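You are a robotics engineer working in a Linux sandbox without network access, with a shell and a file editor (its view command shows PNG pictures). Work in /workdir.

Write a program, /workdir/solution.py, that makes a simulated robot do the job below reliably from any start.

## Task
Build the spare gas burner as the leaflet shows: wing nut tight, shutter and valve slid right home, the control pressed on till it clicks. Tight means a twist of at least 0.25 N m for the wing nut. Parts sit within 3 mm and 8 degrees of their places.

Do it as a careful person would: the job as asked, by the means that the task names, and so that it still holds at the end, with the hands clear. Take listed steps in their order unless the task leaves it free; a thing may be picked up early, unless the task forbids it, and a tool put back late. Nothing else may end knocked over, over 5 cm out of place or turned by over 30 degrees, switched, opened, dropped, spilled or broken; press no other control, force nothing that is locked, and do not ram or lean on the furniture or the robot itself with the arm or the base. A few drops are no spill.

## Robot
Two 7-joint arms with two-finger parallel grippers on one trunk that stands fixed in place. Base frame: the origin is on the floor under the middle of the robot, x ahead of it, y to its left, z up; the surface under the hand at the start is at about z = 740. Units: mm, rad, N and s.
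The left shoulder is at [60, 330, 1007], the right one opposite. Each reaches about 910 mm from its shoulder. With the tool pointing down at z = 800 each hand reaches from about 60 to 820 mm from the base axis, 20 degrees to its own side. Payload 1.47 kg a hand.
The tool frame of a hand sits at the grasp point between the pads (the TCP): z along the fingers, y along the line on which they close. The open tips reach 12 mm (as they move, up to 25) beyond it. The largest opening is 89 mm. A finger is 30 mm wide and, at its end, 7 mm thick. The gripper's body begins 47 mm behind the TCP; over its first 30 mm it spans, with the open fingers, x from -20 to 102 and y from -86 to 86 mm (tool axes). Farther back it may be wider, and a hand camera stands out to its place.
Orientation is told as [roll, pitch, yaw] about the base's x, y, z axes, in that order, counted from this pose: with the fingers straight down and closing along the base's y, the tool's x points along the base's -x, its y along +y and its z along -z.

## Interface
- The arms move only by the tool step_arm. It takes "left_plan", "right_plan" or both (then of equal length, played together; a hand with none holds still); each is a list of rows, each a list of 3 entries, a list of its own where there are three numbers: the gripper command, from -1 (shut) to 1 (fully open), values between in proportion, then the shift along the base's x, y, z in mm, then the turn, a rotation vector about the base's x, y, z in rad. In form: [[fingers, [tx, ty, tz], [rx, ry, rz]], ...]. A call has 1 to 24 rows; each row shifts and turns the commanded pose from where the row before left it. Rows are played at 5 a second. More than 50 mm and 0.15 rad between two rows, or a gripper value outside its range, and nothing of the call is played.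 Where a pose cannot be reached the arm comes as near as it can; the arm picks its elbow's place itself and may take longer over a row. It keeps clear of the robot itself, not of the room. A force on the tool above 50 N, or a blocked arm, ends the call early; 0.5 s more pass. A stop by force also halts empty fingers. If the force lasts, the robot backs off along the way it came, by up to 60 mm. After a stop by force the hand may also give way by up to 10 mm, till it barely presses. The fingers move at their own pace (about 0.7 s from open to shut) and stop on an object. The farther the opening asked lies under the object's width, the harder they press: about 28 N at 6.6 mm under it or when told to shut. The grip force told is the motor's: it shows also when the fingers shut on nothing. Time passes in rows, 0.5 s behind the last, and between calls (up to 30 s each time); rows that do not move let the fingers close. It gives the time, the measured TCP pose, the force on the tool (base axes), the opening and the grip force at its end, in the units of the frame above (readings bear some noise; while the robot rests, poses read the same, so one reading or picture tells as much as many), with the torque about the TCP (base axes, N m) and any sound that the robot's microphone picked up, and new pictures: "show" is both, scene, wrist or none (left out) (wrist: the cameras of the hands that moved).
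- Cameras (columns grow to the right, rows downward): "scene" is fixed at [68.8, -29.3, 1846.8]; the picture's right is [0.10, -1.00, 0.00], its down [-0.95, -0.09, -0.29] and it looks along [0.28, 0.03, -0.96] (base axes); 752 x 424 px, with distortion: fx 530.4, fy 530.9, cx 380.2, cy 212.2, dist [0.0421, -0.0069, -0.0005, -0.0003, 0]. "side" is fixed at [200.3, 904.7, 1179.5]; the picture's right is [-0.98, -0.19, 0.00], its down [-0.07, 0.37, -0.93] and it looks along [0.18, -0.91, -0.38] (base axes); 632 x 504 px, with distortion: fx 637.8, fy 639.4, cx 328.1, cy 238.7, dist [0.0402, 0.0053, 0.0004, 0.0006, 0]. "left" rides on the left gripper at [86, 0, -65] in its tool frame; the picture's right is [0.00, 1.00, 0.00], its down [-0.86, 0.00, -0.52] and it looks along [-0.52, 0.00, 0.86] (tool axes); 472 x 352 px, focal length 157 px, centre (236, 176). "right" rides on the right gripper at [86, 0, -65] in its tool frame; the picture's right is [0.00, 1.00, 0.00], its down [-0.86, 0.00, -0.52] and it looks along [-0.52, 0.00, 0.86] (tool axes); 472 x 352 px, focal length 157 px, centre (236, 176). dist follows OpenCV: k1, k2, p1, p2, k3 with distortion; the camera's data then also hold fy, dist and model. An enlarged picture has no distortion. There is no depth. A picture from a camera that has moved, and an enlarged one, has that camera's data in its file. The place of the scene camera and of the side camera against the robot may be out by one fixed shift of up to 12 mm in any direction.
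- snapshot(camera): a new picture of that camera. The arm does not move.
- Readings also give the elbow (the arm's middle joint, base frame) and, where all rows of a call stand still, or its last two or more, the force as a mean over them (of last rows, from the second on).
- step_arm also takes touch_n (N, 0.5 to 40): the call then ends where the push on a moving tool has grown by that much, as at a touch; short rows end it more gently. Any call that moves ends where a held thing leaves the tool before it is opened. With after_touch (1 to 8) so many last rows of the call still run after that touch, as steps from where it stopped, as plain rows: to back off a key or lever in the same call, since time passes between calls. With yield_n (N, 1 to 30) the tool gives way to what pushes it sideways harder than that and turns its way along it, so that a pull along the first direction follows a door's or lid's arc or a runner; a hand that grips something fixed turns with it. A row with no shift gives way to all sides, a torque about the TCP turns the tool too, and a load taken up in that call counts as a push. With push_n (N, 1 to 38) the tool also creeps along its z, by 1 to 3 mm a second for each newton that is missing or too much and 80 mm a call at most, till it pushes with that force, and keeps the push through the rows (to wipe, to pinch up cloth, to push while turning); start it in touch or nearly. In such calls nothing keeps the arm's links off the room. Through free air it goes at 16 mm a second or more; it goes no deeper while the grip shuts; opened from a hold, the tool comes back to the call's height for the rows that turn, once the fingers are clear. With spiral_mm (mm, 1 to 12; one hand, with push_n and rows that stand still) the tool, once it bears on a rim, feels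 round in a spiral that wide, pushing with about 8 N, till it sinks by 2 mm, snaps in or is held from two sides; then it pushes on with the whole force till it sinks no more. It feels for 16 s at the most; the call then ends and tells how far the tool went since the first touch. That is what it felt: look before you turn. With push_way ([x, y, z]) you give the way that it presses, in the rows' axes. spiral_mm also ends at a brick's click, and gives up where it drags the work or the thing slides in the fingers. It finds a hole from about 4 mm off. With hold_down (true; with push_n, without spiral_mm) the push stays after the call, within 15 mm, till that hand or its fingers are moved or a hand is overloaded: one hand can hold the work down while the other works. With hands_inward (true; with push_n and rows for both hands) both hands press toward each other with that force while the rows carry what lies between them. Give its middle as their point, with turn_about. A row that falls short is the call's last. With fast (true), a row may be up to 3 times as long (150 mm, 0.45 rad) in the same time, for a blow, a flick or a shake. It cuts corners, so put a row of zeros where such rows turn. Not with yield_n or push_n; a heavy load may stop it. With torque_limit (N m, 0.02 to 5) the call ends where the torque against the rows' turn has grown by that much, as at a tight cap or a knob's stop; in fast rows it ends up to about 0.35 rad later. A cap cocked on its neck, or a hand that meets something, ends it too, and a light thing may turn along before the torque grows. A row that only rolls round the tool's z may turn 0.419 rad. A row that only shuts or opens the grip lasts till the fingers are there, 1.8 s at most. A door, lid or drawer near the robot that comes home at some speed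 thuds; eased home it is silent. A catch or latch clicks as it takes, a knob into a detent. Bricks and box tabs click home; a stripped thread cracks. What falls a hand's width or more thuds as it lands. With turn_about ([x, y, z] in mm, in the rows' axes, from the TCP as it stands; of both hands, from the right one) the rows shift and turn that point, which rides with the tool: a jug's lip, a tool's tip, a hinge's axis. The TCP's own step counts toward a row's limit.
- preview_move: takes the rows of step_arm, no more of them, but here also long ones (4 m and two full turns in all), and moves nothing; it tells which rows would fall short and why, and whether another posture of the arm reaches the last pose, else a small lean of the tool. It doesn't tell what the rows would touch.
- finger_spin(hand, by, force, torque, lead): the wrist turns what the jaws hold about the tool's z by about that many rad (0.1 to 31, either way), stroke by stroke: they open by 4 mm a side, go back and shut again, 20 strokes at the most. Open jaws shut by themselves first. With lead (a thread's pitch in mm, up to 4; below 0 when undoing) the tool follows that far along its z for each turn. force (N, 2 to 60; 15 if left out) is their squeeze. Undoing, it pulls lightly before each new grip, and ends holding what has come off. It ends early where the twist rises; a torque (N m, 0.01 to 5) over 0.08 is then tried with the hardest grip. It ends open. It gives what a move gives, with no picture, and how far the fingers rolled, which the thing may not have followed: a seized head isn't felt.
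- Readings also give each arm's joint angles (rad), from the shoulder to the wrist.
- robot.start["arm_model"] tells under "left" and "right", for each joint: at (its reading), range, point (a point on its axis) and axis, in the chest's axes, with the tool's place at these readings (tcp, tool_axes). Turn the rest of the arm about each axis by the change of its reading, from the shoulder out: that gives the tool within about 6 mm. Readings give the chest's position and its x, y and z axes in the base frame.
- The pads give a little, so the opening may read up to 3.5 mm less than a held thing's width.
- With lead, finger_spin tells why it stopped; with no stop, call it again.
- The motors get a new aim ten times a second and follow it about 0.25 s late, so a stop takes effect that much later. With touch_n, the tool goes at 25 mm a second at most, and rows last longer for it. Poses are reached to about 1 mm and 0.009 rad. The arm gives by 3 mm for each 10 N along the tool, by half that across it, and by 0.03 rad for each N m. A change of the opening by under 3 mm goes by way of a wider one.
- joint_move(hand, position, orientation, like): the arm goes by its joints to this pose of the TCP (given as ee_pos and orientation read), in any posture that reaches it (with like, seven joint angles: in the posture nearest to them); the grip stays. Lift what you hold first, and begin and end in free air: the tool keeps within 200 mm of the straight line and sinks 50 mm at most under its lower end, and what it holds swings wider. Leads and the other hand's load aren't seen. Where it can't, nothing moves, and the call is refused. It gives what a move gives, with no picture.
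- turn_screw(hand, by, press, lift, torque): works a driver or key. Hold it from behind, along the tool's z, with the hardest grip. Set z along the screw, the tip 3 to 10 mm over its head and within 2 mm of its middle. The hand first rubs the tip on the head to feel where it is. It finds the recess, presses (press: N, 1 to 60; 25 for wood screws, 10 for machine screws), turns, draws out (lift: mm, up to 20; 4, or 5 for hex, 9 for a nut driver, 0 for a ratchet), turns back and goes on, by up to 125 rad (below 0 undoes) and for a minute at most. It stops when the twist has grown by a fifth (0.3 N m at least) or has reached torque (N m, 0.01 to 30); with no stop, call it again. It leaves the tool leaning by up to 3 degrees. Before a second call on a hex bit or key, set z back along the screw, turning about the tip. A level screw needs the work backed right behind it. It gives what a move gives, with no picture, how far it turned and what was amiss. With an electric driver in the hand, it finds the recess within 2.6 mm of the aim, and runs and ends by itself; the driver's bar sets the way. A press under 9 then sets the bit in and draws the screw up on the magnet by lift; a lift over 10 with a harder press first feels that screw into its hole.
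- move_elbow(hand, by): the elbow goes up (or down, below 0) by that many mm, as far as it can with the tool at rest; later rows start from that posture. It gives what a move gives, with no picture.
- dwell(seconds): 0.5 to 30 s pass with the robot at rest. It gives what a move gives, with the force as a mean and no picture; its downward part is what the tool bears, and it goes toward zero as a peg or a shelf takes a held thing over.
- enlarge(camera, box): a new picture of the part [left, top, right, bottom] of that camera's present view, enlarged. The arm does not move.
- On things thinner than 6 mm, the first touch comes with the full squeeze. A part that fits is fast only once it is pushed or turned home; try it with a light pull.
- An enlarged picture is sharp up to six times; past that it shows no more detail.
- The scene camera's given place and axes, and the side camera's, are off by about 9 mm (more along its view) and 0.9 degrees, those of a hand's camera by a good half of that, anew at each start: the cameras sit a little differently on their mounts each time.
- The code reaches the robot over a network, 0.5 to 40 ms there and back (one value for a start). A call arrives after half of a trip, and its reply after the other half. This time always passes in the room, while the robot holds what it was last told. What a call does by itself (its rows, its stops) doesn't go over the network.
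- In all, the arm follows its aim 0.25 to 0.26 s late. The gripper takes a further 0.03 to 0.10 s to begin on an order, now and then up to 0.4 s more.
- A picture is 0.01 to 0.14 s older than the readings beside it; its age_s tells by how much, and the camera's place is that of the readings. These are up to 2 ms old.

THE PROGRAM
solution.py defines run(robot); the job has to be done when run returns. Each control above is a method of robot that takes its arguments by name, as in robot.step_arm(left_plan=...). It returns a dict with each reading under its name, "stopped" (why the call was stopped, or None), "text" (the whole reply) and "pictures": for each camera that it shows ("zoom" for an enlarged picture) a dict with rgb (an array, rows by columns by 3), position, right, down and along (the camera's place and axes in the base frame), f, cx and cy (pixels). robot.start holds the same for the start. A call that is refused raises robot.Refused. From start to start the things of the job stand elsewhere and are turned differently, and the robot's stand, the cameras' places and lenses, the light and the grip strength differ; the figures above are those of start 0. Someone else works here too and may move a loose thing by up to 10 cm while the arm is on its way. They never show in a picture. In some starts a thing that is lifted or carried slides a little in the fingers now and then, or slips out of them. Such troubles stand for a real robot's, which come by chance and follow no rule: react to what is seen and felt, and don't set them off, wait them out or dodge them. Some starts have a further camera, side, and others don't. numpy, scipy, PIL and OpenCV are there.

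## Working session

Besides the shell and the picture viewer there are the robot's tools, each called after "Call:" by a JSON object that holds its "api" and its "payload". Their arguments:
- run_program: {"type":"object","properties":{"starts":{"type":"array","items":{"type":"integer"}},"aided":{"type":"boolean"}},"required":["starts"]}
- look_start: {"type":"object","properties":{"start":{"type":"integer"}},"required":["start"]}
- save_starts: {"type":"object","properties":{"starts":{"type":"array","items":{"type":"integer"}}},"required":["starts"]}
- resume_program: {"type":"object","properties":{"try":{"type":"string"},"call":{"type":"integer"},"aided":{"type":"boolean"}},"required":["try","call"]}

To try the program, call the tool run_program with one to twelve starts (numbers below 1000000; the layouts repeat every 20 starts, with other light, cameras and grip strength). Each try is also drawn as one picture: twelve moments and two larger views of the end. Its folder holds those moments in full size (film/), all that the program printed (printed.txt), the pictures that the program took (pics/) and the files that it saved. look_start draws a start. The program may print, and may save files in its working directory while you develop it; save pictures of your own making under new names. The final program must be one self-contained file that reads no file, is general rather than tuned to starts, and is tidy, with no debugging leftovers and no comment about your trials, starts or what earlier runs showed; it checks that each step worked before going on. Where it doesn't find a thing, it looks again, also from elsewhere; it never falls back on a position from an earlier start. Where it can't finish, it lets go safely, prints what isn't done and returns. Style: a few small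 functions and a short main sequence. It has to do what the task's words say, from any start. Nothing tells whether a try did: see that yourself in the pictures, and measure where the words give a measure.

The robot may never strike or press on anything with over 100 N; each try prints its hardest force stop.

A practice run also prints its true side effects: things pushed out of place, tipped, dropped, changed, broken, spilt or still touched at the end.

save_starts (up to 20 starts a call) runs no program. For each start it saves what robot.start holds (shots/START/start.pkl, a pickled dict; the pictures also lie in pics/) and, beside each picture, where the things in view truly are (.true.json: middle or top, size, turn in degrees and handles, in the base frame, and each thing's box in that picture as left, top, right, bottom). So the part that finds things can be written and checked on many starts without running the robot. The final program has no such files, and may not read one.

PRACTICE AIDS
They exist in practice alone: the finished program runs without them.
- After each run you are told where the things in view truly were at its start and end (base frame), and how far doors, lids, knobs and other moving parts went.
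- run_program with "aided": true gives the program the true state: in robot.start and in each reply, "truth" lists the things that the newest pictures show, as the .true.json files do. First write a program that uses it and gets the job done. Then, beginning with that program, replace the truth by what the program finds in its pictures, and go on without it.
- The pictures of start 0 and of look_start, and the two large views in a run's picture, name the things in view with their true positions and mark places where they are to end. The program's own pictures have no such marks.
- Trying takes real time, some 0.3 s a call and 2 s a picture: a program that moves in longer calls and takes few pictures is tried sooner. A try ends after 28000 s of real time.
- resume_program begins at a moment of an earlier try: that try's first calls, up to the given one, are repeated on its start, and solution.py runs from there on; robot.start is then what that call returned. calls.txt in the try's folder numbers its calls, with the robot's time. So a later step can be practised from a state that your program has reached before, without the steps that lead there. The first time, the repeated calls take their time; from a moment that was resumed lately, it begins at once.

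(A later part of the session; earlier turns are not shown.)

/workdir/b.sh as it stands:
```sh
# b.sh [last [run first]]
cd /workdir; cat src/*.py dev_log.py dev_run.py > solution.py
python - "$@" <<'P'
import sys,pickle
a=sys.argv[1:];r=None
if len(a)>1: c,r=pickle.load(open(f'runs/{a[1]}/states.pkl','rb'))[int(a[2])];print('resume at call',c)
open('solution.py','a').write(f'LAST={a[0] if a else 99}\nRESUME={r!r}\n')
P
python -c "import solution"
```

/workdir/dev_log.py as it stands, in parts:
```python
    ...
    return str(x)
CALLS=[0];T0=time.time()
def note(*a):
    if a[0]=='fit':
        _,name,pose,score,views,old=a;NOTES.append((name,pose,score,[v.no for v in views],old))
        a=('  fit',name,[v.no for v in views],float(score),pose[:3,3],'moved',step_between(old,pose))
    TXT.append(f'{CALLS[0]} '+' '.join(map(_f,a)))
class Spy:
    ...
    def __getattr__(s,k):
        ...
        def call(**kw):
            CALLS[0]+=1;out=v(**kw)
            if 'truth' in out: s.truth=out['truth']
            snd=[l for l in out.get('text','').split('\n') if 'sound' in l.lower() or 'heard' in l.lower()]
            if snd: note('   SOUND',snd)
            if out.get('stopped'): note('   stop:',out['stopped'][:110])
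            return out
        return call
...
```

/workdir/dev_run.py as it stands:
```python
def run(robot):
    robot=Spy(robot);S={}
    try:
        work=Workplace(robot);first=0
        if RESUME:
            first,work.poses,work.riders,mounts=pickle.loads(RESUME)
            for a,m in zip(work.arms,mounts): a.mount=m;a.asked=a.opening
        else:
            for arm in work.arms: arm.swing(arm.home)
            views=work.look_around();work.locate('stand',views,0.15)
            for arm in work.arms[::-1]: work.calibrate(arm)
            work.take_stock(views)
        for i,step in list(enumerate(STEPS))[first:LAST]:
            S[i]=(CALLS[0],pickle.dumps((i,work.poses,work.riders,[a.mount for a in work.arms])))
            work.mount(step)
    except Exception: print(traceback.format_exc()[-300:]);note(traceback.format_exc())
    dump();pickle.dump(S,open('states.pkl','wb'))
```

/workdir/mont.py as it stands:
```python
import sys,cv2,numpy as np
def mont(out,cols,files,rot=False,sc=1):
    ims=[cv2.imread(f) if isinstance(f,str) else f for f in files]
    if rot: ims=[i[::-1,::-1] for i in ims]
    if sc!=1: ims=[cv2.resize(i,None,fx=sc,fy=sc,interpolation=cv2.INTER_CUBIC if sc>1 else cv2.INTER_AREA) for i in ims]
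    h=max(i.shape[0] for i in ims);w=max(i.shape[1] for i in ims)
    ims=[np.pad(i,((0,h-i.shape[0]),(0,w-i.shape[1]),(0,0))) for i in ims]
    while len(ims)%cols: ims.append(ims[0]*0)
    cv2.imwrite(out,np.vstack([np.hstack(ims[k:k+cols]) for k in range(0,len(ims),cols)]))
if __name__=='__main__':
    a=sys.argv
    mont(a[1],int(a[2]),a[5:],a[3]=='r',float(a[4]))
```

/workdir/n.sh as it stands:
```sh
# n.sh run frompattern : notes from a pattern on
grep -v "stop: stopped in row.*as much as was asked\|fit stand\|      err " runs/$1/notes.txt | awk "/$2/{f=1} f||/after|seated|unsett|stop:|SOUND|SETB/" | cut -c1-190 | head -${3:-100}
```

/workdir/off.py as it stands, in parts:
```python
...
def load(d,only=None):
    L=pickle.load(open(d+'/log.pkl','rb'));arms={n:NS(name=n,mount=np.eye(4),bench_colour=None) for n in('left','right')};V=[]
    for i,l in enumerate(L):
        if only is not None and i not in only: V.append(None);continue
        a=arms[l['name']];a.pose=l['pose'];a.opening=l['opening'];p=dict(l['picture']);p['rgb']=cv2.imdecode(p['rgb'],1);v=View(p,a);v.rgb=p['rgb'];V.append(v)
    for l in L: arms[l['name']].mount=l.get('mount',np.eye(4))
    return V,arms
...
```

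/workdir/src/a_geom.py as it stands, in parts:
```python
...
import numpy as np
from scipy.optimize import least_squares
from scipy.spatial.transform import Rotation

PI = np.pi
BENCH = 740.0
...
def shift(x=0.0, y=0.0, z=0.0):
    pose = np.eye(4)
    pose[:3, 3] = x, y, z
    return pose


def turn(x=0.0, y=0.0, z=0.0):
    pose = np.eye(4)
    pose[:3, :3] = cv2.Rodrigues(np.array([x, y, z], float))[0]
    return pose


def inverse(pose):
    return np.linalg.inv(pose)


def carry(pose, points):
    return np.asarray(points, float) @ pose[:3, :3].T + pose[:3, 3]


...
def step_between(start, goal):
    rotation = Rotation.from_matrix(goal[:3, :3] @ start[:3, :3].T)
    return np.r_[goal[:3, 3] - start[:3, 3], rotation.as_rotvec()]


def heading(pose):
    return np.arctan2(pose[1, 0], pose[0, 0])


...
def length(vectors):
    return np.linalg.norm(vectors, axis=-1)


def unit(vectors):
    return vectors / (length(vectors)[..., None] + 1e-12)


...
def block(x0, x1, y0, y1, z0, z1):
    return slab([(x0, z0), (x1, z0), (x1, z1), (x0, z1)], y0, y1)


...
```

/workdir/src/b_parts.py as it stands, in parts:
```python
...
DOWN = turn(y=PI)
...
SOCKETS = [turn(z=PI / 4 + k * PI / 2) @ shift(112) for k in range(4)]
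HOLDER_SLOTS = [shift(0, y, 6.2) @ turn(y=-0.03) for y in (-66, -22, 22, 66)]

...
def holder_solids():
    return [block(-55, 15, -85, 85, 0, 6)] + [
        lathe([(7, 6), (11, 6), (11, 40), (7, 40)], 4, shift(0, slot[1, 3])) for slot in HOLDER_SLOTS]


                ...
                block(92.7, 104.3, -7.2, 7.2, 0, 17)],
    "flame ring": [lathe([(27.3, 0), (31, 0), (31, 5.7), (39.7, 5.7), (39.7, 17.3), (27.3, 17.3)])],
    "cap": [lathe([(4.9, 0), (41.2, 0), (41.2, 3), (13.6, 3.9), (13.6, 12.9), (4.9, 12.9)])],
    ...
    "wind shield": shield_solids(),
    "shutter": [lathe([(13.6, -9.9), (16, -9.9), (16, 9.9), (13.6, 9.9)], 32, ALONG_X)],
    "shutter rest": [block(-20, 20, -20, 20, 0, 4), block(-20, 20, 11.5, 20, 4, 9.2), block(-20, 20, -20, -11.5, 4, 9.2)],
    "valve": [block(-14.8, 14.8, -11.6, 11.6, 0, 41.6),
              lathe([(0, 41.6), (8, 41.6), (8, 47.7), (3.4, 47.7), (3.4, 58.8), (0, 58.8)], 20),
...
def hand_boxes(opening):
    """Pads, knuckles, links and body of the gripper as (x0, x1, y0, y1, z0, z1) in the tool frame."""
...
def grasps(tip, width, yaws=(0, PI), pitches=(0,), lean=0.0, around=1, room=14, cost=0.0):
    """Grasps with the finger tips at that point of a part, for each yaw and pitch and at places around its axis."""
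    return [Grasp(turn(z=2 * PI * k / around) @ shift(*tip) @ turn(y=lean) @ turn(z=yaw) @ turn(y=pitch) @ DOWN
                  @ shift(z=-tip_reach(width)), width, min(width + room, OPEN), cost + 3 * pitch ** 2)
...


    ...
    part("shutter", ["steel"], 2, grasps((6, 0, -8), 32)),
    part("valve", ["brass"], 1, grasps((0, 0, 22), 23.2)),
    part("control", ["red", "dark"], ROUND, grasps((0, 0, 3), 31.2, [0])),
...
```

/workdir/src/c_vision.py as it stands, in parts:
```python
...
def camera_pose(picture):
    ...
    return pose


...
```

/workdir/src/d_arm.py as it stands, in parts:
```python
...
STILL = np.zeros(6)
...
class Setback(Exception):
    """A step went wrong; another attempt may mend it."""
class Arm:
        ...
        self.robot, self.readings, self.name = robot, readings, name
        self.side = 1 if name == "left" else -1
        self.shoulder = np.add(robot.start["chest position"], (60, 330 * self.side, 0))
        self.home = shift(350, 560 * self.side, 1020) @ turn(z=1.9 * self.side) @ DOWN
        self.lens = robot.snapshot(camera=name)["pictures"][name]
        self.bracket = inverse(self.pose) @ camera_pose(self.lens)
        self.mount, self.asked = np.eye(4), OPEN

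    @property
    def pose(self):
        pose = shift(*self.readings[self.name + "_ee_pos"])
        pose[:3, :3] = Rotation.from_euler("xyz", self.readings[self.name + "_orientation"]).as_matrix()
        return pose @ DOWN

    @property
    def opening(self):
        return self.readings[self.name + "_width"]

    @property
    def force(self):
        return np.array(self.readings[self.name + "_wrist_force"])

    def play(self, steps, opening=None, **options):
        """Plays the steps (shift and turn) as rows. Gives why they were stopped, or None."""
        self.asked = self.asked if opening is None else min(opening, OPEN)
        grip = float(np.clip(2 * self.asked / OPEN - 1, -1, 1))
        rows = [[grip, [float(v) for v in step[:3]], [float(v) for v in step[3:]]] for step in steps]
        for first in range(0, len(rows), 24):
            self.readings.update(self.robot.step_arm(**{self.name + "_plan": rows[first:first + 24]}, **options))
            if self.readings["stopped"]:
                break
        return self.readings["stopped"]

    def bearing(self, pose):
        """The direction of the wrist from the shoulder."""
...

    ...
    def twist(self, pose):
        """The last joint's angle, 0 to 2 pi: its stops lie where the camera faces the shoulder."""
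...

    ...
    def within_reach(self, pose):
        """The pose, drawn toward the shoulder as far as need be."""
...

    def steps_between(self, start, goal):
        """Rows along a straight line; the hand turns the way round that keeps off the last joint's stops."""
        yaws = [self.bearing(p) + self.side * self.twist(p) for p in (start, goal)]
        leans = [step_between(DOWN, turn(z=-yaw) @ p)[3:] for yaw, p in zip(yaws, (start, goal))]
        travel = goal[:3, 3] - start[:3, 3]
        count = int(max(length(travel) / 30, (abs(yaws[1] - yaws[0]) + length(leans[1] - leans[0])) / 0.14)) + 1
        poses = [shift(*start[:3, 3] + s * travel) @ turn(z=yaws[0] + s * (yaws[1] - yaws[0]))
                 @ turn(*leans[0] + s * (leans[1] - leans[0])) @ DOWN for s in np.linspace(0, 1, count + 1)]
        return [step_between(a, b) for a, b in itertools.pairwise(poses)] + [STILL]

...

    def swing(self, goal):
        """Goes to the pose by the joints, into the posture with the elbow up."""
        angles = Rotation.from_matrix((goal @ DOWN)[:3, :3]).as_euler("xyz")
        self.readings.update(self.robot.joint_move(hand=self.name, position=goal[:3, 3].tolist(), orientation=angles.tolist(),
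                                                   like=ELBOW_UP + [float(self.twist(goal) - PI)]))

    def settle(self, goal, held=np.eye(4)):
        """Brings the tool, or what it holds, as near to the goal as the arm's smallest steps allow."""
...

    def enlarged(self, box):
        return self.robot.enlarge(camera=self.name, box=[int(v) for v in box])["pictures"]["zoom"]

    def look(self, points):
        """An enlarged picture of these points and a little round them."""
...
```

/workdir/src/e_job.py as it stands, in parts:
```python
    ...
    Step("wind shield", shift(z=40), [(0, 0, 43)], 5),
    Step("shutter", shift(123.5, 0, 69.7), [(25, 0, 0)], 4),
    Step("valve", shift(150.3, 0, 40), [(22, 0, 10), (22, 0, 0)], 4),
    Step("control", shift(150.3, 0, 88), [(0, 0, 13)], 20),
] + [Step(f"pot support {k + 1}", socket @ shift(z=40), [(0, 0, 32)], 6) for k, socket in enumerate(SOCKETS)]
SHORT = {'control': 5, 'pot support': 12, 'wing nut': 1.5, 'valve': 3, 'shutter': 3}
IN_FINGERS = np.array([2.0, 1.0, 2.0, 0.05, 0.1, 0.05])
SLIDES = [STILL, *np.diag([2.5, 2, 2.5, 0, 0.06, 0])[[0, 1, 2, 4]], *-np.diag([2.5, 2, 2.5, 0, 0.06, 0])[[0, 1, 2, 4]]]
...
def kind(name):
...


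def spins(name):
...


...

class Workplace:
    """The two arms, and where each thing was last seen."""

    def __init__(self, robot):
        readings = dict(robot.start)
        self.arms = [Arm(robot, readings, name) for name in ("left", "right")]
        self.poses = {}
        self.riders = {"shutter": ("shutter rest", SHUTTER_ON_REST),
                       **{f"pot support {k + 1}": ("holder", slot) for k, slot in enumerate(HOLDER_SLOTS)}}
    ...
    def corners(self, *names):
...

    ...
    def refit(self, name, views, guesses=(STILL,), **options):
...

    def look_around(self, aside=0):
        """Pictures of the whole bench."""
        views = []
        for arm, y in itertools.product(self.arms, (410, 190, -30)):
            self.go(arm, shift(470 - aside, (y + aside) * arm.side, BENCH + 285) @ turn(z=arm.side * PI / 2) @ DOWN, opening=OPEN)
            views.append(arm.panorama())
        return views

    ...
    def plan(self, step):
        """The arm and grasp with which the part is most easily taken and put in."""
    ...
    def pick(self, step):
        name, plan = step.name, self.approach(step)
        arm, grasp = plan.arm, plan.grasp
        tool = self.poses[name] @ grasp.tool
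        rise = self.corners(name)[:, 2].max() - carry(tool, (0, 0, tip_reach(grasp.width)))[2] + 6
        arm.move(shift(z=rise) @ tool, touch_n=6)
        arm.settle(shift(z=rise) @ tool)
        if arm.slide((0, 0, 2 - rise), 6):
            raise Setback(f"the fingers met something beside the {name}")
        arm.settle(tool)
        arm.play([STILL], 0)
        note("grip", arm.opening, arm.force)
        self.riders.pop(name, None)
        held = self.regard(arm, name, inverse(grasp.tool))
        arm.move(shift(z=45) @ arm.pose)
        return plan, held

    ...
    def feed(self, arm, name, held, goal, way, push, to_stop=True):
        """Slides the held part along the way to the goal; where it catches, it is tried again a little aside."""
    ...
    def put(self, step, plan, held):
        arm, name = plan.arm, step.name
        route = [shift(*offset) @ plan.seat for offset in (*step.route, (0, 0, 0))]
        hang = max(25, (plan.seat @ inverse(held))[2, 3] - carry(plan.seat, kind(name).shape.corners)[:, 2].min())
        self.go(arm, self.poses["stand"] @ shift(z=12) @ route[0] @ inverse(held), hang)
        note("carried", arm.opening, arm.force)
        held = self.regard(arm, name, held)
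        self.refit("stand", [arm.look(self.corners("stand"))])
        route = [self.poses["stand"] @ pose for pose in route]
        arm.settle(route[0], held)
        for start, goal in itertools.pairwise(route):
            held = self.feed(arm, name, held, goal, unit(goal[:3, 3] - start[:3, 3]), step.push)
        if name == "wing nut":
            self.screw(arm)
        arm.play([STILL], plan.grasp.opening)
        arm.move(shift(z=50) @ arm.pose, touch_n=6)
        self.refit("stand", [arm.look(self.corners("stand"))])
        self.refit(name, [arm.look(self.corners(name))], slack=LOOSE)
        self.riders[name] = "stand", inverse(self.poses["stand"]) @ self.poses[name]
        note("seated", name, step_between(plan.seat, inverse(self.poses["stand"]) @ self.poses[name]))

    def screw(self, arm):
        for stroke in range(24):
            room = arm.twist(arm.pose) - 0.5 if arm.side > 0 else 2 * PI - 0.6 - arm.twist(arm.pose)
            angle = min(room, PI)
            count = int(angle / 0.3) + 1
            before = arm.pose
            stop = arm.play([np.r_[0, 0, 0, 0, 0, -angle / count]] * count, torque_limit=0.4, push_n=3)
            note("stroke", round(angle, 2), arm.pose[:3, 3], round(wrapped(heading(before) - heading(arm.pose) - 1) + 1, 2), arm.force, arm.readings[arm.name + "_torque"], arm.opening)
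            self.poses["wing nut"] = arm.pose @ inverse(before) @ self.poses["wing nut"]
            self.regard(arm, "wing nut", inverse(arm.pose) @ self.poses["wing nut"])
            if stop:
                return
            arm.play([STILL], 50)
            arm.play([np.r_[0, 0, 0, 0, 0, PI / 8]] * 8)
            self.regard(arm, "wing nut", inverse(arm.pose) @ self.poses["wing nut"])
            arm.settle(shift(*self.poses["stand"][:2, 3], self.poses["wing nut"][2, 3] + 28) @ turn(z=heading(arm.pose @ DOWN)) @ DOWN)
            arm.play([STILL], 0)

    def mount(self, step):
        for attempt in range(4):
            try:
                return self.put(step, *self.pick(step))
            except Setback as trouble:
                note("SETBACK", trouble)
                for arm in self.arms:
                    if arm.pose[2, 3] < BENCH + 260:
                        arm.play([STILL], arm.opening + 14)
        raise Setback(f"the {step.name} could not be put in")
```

```bash
cd /workdir && python - <<'E'
p='/workdir/src/b_parts.py';s=open(p).read()
s=s.replace("block(-55, 15, -85, 85, 0, 6)","block(-54.5, 15.5, -85, 85, 0, 7)").replace("[(7, 6), (11, 6), (11, 40), (7, 40)]","[(7, 7), (12.3, 7), (12.3, 40), (7, 40)]").replace("shift(0, y, 6.2)","shift(0, y, 7)")
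s=s.replace("(39.7, 5.7), (39.7, 17.3)","(39.9, 5.7), (39.9, 17.3)").replace("block(-14.8, 14.8, -11.6, 11.6, 0, 41.6)","block(-14.8, 14.8, -11.8, 11.8, 0, 41.6)").replace("(16, -9.9), (16, 9.9)","(16.2, -9.9), (16.2, 9.9)")
s=s.replace("grasps((0, 0, 22), 23.2)","grasps((0, 0, 12), 23.6)")
open(p,'w').write(s)

p='/workdir/src/d_arm.py';s=open(p).read()
a=s.index("    def steps_between(");b=s.index("    def swing(")
s=s[:a]+'''    def path(self, start, goal):
        """Poses along a straight line; the hand turns the way round that keeps off the last joint's stops."""
        yaws = [self.bearing(p) + self.side * self.twist(p) for p in (start, goal)]
        leans = [step_between(DOWN, turn(z=-yaw) @ p)[3:] for yaw, p in zip(yaws, (start, goal))]
        travel = goal[:3, 3] - start[:3, 3]
        count = int(max(length(travel) / 30, (abs(yaws[1] - yaws[0]) + length(leans[1] - leans[0])) / 0.14)) + 1
        return [shift(*start[:3, 3] + s * travel) @ turn(z=yaws[0] + s * (yaws[1] - yaws[0]))
                @ turn(*leans[0] + s * (leans[1] - leans[0])) @ DOWN for s in np.linspace(0, 1, count + 1)]

    def move(self, *goals, **options):
        """Moves through the goals in free air."""
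        steps = [step_between(a, b) for leg in itertools.pairwise([self.pose, *goals]) for a, b in itertools.pairwise(self.path(*leg))]
        if self.play(steps + [STILL], **options):
            raise Setback(self.readings["stopped"])

'''+s[b:]
s=s.replace('''    def play(''','''    @property
    def torque(self):
        return self.readings[self.name + "_torque"][2]

    def play(''')
s=s.replace('''    def enlarged(''','''    def spin(self, angle, stride=0.3, **options):
        """Turns about the vertical. Tells whether something stopped that."""
        count = int(abs(angle) / stride) + 1
        return self.play([(0, 0, 0, 0, 0, angle / count)] * count, **options)

    def enlarged(''')
open(p,'w').write(s)

p='/workdir/src/e_job.py';s=open(p).read()
a=s.index("    def go(");b=s.index("    def look_around(")
s=s[:a]+'''    def obstacles(self, but):
        return np.concatenate([np.zeros((0, 3))] + [carry(pose, kind(name).shape.points[::2]) for name, pose in self.poses.items() if name != but])

    def go(self, arm, goal, load=None, opening=None):
        """Takes the hand over what is in the way to the goal; a load is carried no higher than need be."""
        for other in self.arms:
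            if other is not arm and goal is not arm.home and length(step_between(other.pose, other.home)) > 30:
                self.go(other, other.home)
        body = [(x, y, box[5]) for box in hand_boxes(arm.opening) for x in np.linspace(*box[:2], 3) for y in np.linspace(*box[2:4], 4)]
        if load:
            body = np.r_[body, carry(inverse(arm.pose) @ self.poses[load], kind(load).shape.points[::8])]
        things, path = self.obstacles(load), arm.path(arm.pose, goal)
        heights = np.array([pose[2, 3] + headroom(carry(pose, body), things, BENCH + (10 if load else 130)) for pose in path])
        heights = maximum_filter1d(heights, 3)
        heights = np.minimum(np.maximum.accumulate(heights), np.maximum.accumulate(heights[::-1])[::-1])
        path = [arm.within_reach(shift(z=height - pose[2, 3]) @ pose) for height, pose in zip(heights, path)]
        arm.move(path[0])
        arm.move(*path[1:], opening=opening)
        arm.move(goal, touch_n=8)

'''+s[b:]
s=s.replace('''class Workplace:''','''def headroom(body, things, floor):
    """How far these points must rise to be well above the floor and above the things near them."""
    near = cdist(body[:, :2], things[:, :2]) < 35
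    return max(np.max(np.where(near, things[:, 2], floor).max(1, initial=floor) + 20 - body[:, 2]), 0)


class Workplace:''')
s=s.replace("        arm.move(shift(z=45) @ arm.pose)\n","        arm.move(shift(z=40 if name.startswith('pot') else 12) @ arm.pose, touch_n=15)\n        self.poses[name] = arm.pose @ held\n")
s=s.replace('''        hang = max(25, (plan.seat @ inverse(held))[2, 3] - carry(plan.seat, kind(name).shape.corners)[:, 2].min())
''','').replace("inverse(held), hang)","inverse(held), name)")
a=s.index("    def screw(");b=s.index("    def mount(")
s=s[:a]+'''    def take_wings(self, arm, height):
        """Pinches the wings of the nut on the stud, with the wrist wound back as far as it goes."""
        nut = self.poses["stand"] @ shift(z=height) @ turn(z=heading(inverse(self.poses["stand"]) @ self.poses["wing nut"]))
        tool = min((nut @ spin @ WINGS.tool for spin in spins("wing nut")), key=lambda t: (3.05 + arm.side * 1.0 - arm.twist(t)) ** 2)
        arm.play([STILL], 52)
        arm.spin(arm.side * (arm.twist(tool) - arm.twist(arm.pose)), 0.4)
        self.poses["wing nut"] = nut
        self.refit("wing nut", [arm.look(self.corners("wing nut"))], [(0, 0, 0, 0, 0, a) for a in (0, 0.3, -0.3)], slack=ON_STUD)
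        height = self.poses["wing nut"][2, 3] - BENCH
        arm.settle(self.poses["wing nut"] @ inverse(nut) @ tool)
        arm.play([STILL], 0)
        return height

    def screw(self, arm):
        """Runs the nut down by half turns, then tightens it while the wrist measures the twist."""
        height = self.poses["wing nut"][2, 3] - BENCH
        for stroke in range(26):
            held = inverse(arm.pose) @ self.poses["wing nut"]
            room = arm.twist(arm.pose) - 0.45 if arm.side > 0 else 2 * PI - 0.6 - arm.twist(arm.pose)
            stop = arm.spin(-min(room, PI), torque_limit=0.15, **({"push_n": 3} if height > 112 else {}))
            note("stroke", round(room, 2), height, arm.force, arm.torque, arm.opening)
            if stop:
                for _ in range(20):
                    arm.play([(0, 0, 0, 0, 0, -0.02), STILL, STILL])
                    note("   tighten", arm.torque, heading(arm.pose), arm.opening)
                    if arm.torque > 0.42:
                        self.poses["wing nut"] = arm.pose @ held
                        return arm.spin(0.03)
            self.poses["wing nut"] = arm.pose @ held
            height = self.take_wings(arm, height - 0.5)
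        raise Setback("the wing nut did not get tight")

'''+s[b:]
s=s.replace("IN_FINGERS =","WINGS = grasps((0, 0, 11.8), 3.6, [0])[0]\nON_STUD = np.array([0.02, 0.02, 3, 1e-4, 1e-4, 0.5])\nIN_FINGERS =",1)
s=s.replace('[(25, 0, 0)], 4)','[(25, 0, 0)], 6)').replace('shift(150.3, 0, 40), [(22, 0, 10), (22, 0, 0)], 4)','shift(150.3, 0, 40), [(22, 0, 10), (22, 0, 0)], 9)')
s=s.replace('''            held = self.feed(arm, name, held, goal, unit(goal[:3, 3] - start[:3, 3]), step.push)
''','''            way = unit(goal[:3, 3] - start[:3, 3])
            if start is not route[0]:
                goal = shift(z=(arm.pose @ held)[2, 3] + 0.9 - goal[2, 3]) @ goal
            held = self.feed(arm, name, held, goal, way, step.push)
''')
s=s.replace("'pot support': 12, 'wing nut': 1.5,","'pot support': 5, 'wing nut': 1.5, 'wind shield': 2.5,")
s=s.replace('note("SETBACK", trouble)','note("SETBACK", step.name, trouble)')
open(p,'w').write(s)
p='/workdir/src/a_geom.py';s=open(p).read()
s=s.replace("from scipy.optimize import least_squares\n","from scipy.ndimage import maximum_filter1d\nfrom scipy.optimize import least_squares\nfrom scipy.spatial.distance import cdist\n")
open(p,'w').write(s)
p='/workdir/dev_log.py';s=open(p).read()
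s=s.replace("            if out.get('stopped'): note('   stop:',out['stopped'][:110])\n","""            if 'time' in out: CALLS[1]=out['time']
            if out.get('stopped'):
                note('   stop:',out['stopped'][:110])
                if 'left the tool' in out['stopped']:
                    h='left' if 'left hand' in out['stopped'] else 'right'
                    CALLS[0]+=1;o=s.r.snapshot(camera=h);cv2.imwrite(f'drop{CALLS[0]}.png',o['pictures'][h]['rgb'][:,:,::-1])
                    note('DROP at',out[h+'_ee_pos'],[(t['name'],t['centre'],t['tilt']) for t in o.get('truth',[]) if length(np.subtract(t['centre'],out[h+'_ee_pos'])[:2])<90])
""").replace("CALLS=[0];","CALLS=[0,0];").replace("f'{CALLS[0]} '","f'{CALLS[0]} {CALLS[1]:.1f} '")
open(p,'w').write(s)
E
sh b.sh; free -m | head -2
```

```text
               total        used        free      shared  buff/cache   available
Mem:            3984         348        3492          13         365        3636
```

```bash
cd /workdir && sed -n '1p;$p' runs/016_start0/calls.txt; sh b.sh 9 016_start0 4
```

```text
1 0.1 s snapshot
704 911.9 s enlarge
resume at call 176
```

Call:
{"api": "resume_program", "payload": {"try": "016_start0", "call": 297}}

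```text
start 0: the program ran to its end; ended at 727 s after 262 calls; force stops 0; side effects: none; picture: runs/017_start0/film.png
truly, at the start (base frame, mm): burner stand middle [488.0, 68.0, 798.0], turned -97.0 degrees; drip pan middle [333.0, -416.0, 747.0], turned 153.0 degrees; burner casting middle [298.0, 102.0, 760.0], turned -90.0 degrees; flame ring middle [521.0, -183.0, 749.0], turned 145.0 degrees; burner cap middle [516.0, -307.0, 747.0], turned -3.0 degrees; wind shield middle [462.0, 398.0, 770.0], turned 168.0 degrees; gas valve middle [311.0, -124.0, 769.0], turned -59.0 degrees; air shutter middle [307.0, -47.0, 761.0], turned -16.0 degrees; pot support middle [312.0, 394.0, 793.0], turned 174.0 degrees; pot support middle [307.0, 350.0, 793.0], turned 174.0 degrees; pot support middle [302.0, 306.0, 793.0], turned 174.0 degrees; pot support middle [297.0, 262.0, 793.0], turned 174.0 degrees; wing nut middle [375.0, -119.0, 749.0], turned -12.0 degrees; gas control middle [265.0, -294.0, 749.0], turned 161.0 degrees; shutter rest middle [307.0, -47.0, 745.0], turned -106.0 degrees; support holder middle [296.0, 329.0, 760.0], turned -96.0 degrees
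truly, at the end (base frame, mm): burner stand middle [488.0, 68.0, 798.0], turned -97.0 degrees; drip pan middle [495.0, 118.0, 787.0], turned -102.0 degrees; burner casting middle [488.0, 71.0, 803.0], turned -97.0 degrees; flame ring middle [521.0, -183.0, 749.0], turned 145.0 degrees; burner cap middle [516.0, -307.0, 747.0], turned -3.0 degrees; wind shield middle [494.0, 119.0, 810.0], turned -97.0 degrees; gas valve middle [476.0, -30.0, 809.0], turned -97.0 degrees; air shutter middle [479.0, -4.0, 808.0], turned 179.0 degrees; pot support middle [312.0, 394.0, 793.0], turned 174.0 degrees; pot support middle [307.0, 350.0, 793.0], turned 174.0 degrees; pot support middle [302.0, 306.0, 793.0], turned 174.0 degrees; pot support middle [297.0, 262.0, 793.0], turned 174.0 degrees; wing nut middle [494.0, 118.0, 856.0], turned -97.0 degrees; gas control middle [476.0, -31.0, 836.0], turned -154.0 degrees; shutter rest middle [306.0, -47.0, 745.0], turned -106.0 degrees; leaflet middle [751.0, -35.0, 873.0], turned -92.0 degrees
calls 262 real 361 cpu 12
```

```bash
cd /workdir && sh n.sh 017_start0 "plan wing" 200 | grep -v "  fit\|carried" | cut -c1-150 | head -60
```

```text
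2 0.0 plan wing nut left 0.04 16.20 0.00
15 414.6 grip 16.60 [0.2 0.0 -0.4]
24 425.1 after [-0.6 -0.4 0.0 | 0.3 0.6 -0.3] [-0.1 1.0 0.1] True
26 427.0 stroke 1.45 114.47 [1.1 0.9 2.5] 0.05 16.60
36 438.9 stroke 3.13 114.54 [4.5 2.1 3.3] 0.03 3.80
43 448.5 stroke 3.14 113.64 [4.3 1.7 2.9] 0.02 4.10
50 457.8 stroke 3.13 112.83 [0.2 3.3 2.6] 0.07 3.80
60 469.3 stroke 3.15 112.52 [0.0 3.5 2.6] 0.05 3.90
69 477.8       unsettled [0.7 -0.2 -0.0 | -0.0 0.3 0.5]
71 481.9 stroke 3.16 111.55 [3.1 0.0 -0.3] 0.02 3.80
77 490.1 stroke 3.15 110.28 [5.5 -1.7 -0.1] 0.05 3.90
84 499.4 stroke 3.15 109.84 [5.2 0.6 0.1] 0.08 4.00
90 508.3 stroke 3.12 109.27 [5.9 2.5 0.4] 0.04 3.80
99 519.1 stroke 3.12 108.39 [6.1 -2.4 0.9] 0.08 4.20
105 527.7 stroke 3.14 108.79 [4.0 1.0 0.4] 0.03 4.40
115 539.6 stroke 3.13 107.54 [3.7 -1.1 -0.7] 0.06 3.80
125 550.2    stop: stopped in row 7 (left hand): the torque grew by the amount asked; the commanded pose is now the measured one
125 550.2 stroke 3.12 106.86 [0.6 1.8 -0.1] -0.28 3.90
126 551.4    tighten 0.04 -1.52 3.90
127 552.5    tighten 0.27 -1.53 3.90
128 553.7    tighten 0.30 -1.55 3.90
129 554.9    tighten 0.27 -1.57 4.60
130 556.0    tighten 0.29 -1.59 4.60
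131 557.1    tighten 0.35 -1.61 4.60
132 558.3    tighten 0.31 -1.63 4.60
133 559.4    tighten 0.33 -1.65 4.60
134 560.6    tighten 0.39 -1.67 4.60
135 561.8    tighten 0.29 -1.69 4.60
136 562.9    tighten 0.47 -1.70 4.60
141 567.4 seated wing nut [0.6 0.5 -6.4 | -0.2 -0.1 0.2]
141 567.4 plan wind shield left 0.20 3 0.00
152 582.9 grip 4.70 [0.7 0.3 -0.4]
165 597.6       unsettled [0.4 0.4 -0.6 | 0.1 -0.0 -0.2]
167 602.2 after [-0.3 -0.5 -1.8 | 0.1 -0.0 -0.2] [-0.2 0.2 -2.4] True
172 606.4 seated wind shield [-0.6 0.1 1.2 | -0.2 -0.1 -1.2]
172 606.4 plan shutter left 0.36 32 0.00
188 628.0       unsettled [0.2 -0.1 -0.6 | -0.1 0.1 0.1]
189 629.4 grip 32.80 [-0.8 0.0 1.0]
200 643.7 after [0.7 -0.2 0.1 | -0.1 0.2 0.2] [0.6 -1.4 -0.2] True
205 647.7 seated shutter [-3.6 -0.6 -4.7 | 0.2 2.4 0.4]
205 647.7 plan valve left 0.35 23.60 0.00
217 665.6 grip 24.00 [-0.7 0.8 -0.9]
227 677.8 after [0.1 0.4 -1.4 | 0.1 -0.2 0.2] [0.4 -0.2 -1.8] True
230 681.8 after [0.1 -0.0 0.1 | 0.6 -0.2 -0.2] [0.6 -0.5 -2.0] True
235 685.9 seated valve [2.1 0.6 0.2 | -0.0 -0.8 -0.2]
235 685.9 plan control right 0.01 31.20 0.00
248 710.1 grip 32.00 [0.6 0.1 0.1]
257 719.5    SOUND ['heard: snap']
257 721.7 after [-1.5 -0.7 -0.1 | -0.2 -0.1 -0.1] [-6.2 -4.4 17.1] False
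262 726.6 seated control [0.4 0.5 0.2 | -0.1 0.7 0.1]
```

```bash
cd /workdir && cat > t_a.py <<'E'
from off import *
for d in ['014_start22','014_start26','014_start28','014_start32','014_start39','015_start0','016_start0']:
    L=pickle.load(open(f'runs/{d}/log.pkl','rb'))
    for h in('left','right'):
        l=[x for x in L if x['name']==h]
        A=np.concatenate([np.c_[x['pose'][:3,:3],np.eye(3)[:,:2]] for x in l]);b=np.concatenate([np.array(x['picture']['position'])-x['pose'][:3,3] for x in l])
        s=np.linalg.lstsq(A,b,rcond=None)[0];r=(b-A@s).reshape(-1,3)
        R=np.array([step_between(np.eye(4),inverse(x['pose'])@camera_pose(x['picture']))[3:] for x in l])
        print(d,h,s.round(2),'res',r.std(0).round(2),abs(r).max(0).round(1),R.mean(0),R.std(0).max().round(4))
E
python t_a.py
```

```text
014_start22 left [ 86.33   0.02 -64.22  -0.33  -0.45] res [0.09 0.16 0.13] [0.2 0.2 0.2] [-0.425 -0.426  1.528] 0.0013
014_start22 right [ 86.26  -0.02 -65.17  -0.72  -0.24] res [0.07 0.03 0.15] [0.1 0.1 0.3] [-0.426 -0.425  1.528] 0.0014
014_start26 left [ 86.26  -0.04 -64.26  -0.18  -0.47] res [0.09 0.09 0.2 ] [0.2 0.2 0.4] [-0.426 -0.424  1.527] 0.0009
014_start26 right [ 86.34  -0.16 -65.24  -0.56  -0.42] res [0.13 0.14 0.16] [0.2 0.3 0.3] [-0.426 -0.426  1.527] 0.0014
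014_start28 left [ 86.31   0.01 -64.05   0.46  -0.73] res [0.15 0.12 0.14] [0.3 0.2 0.3] [-0.426 -0.426  1.53 ] 0.001
014_start28 right [ 86.24   0.01 -65.24  -0.04  -0.97] res [0.11 0.13 0.12] [0.2 0.2 0.2] [-0.426 -0.427  1.53 ] 0.0008
014_start32 left [ 86.4    0.12 -64.09  -0.6    0.32] res [0.14 0.11 0.13] [0.2 0.2 0.2] [-0.427 -0.427  1.529] 0.0021
014_start32 right [ 86.32  -0.18 -65.34  -0.2    0.82] res [0.17 0.09 0.07] [0.3 0.1 0.1] [-0.425 -0.424  1.529] 0.0018
014_start39 left [ 86.28  -0.11 -64.39   0.01   0.28] res [0.07 0.16 0.21] [0.1 0.3 0.4] [-0.425 -0.427  1.529] 0.0015
014_start39 right [ 82.37   0.09 -58.62   0.47   0.4 ] res [0.19 0.16 0.09] [0.4 0.2 0.2] [-0.426 -0.426  1.53 ] 0.0013
015_start0 left [ 86.29   0.04 -64.28  -0.32  -0.18] res [0.2  0.2  0.11] [0.5 0.4 0.2] [-0.427 -0.426  1.528] 0.0015
015_start0 right [ 86.21   0.01 -65.1   -0.5    0.3 ] res [0.15 0.16 0.1 ] [0.3 0.4 0.2] [-0.425 -0.426  1.528] 0.0014
016_start0 left [ 86.33   0.05 -64.35  -0.4   -0.15] res [0.19 0.18 0.17] [0.5 0.4 0.4] [-0.427 -0.426  1.528] 0.0016
016_start0 right [ 86.28  -0.02 -65.03  -0.53   0.21] res [0.21 0.15 0.17] [0.4 0.3 0.5] [-0.426 -0.427  1.527] 0.0008
```

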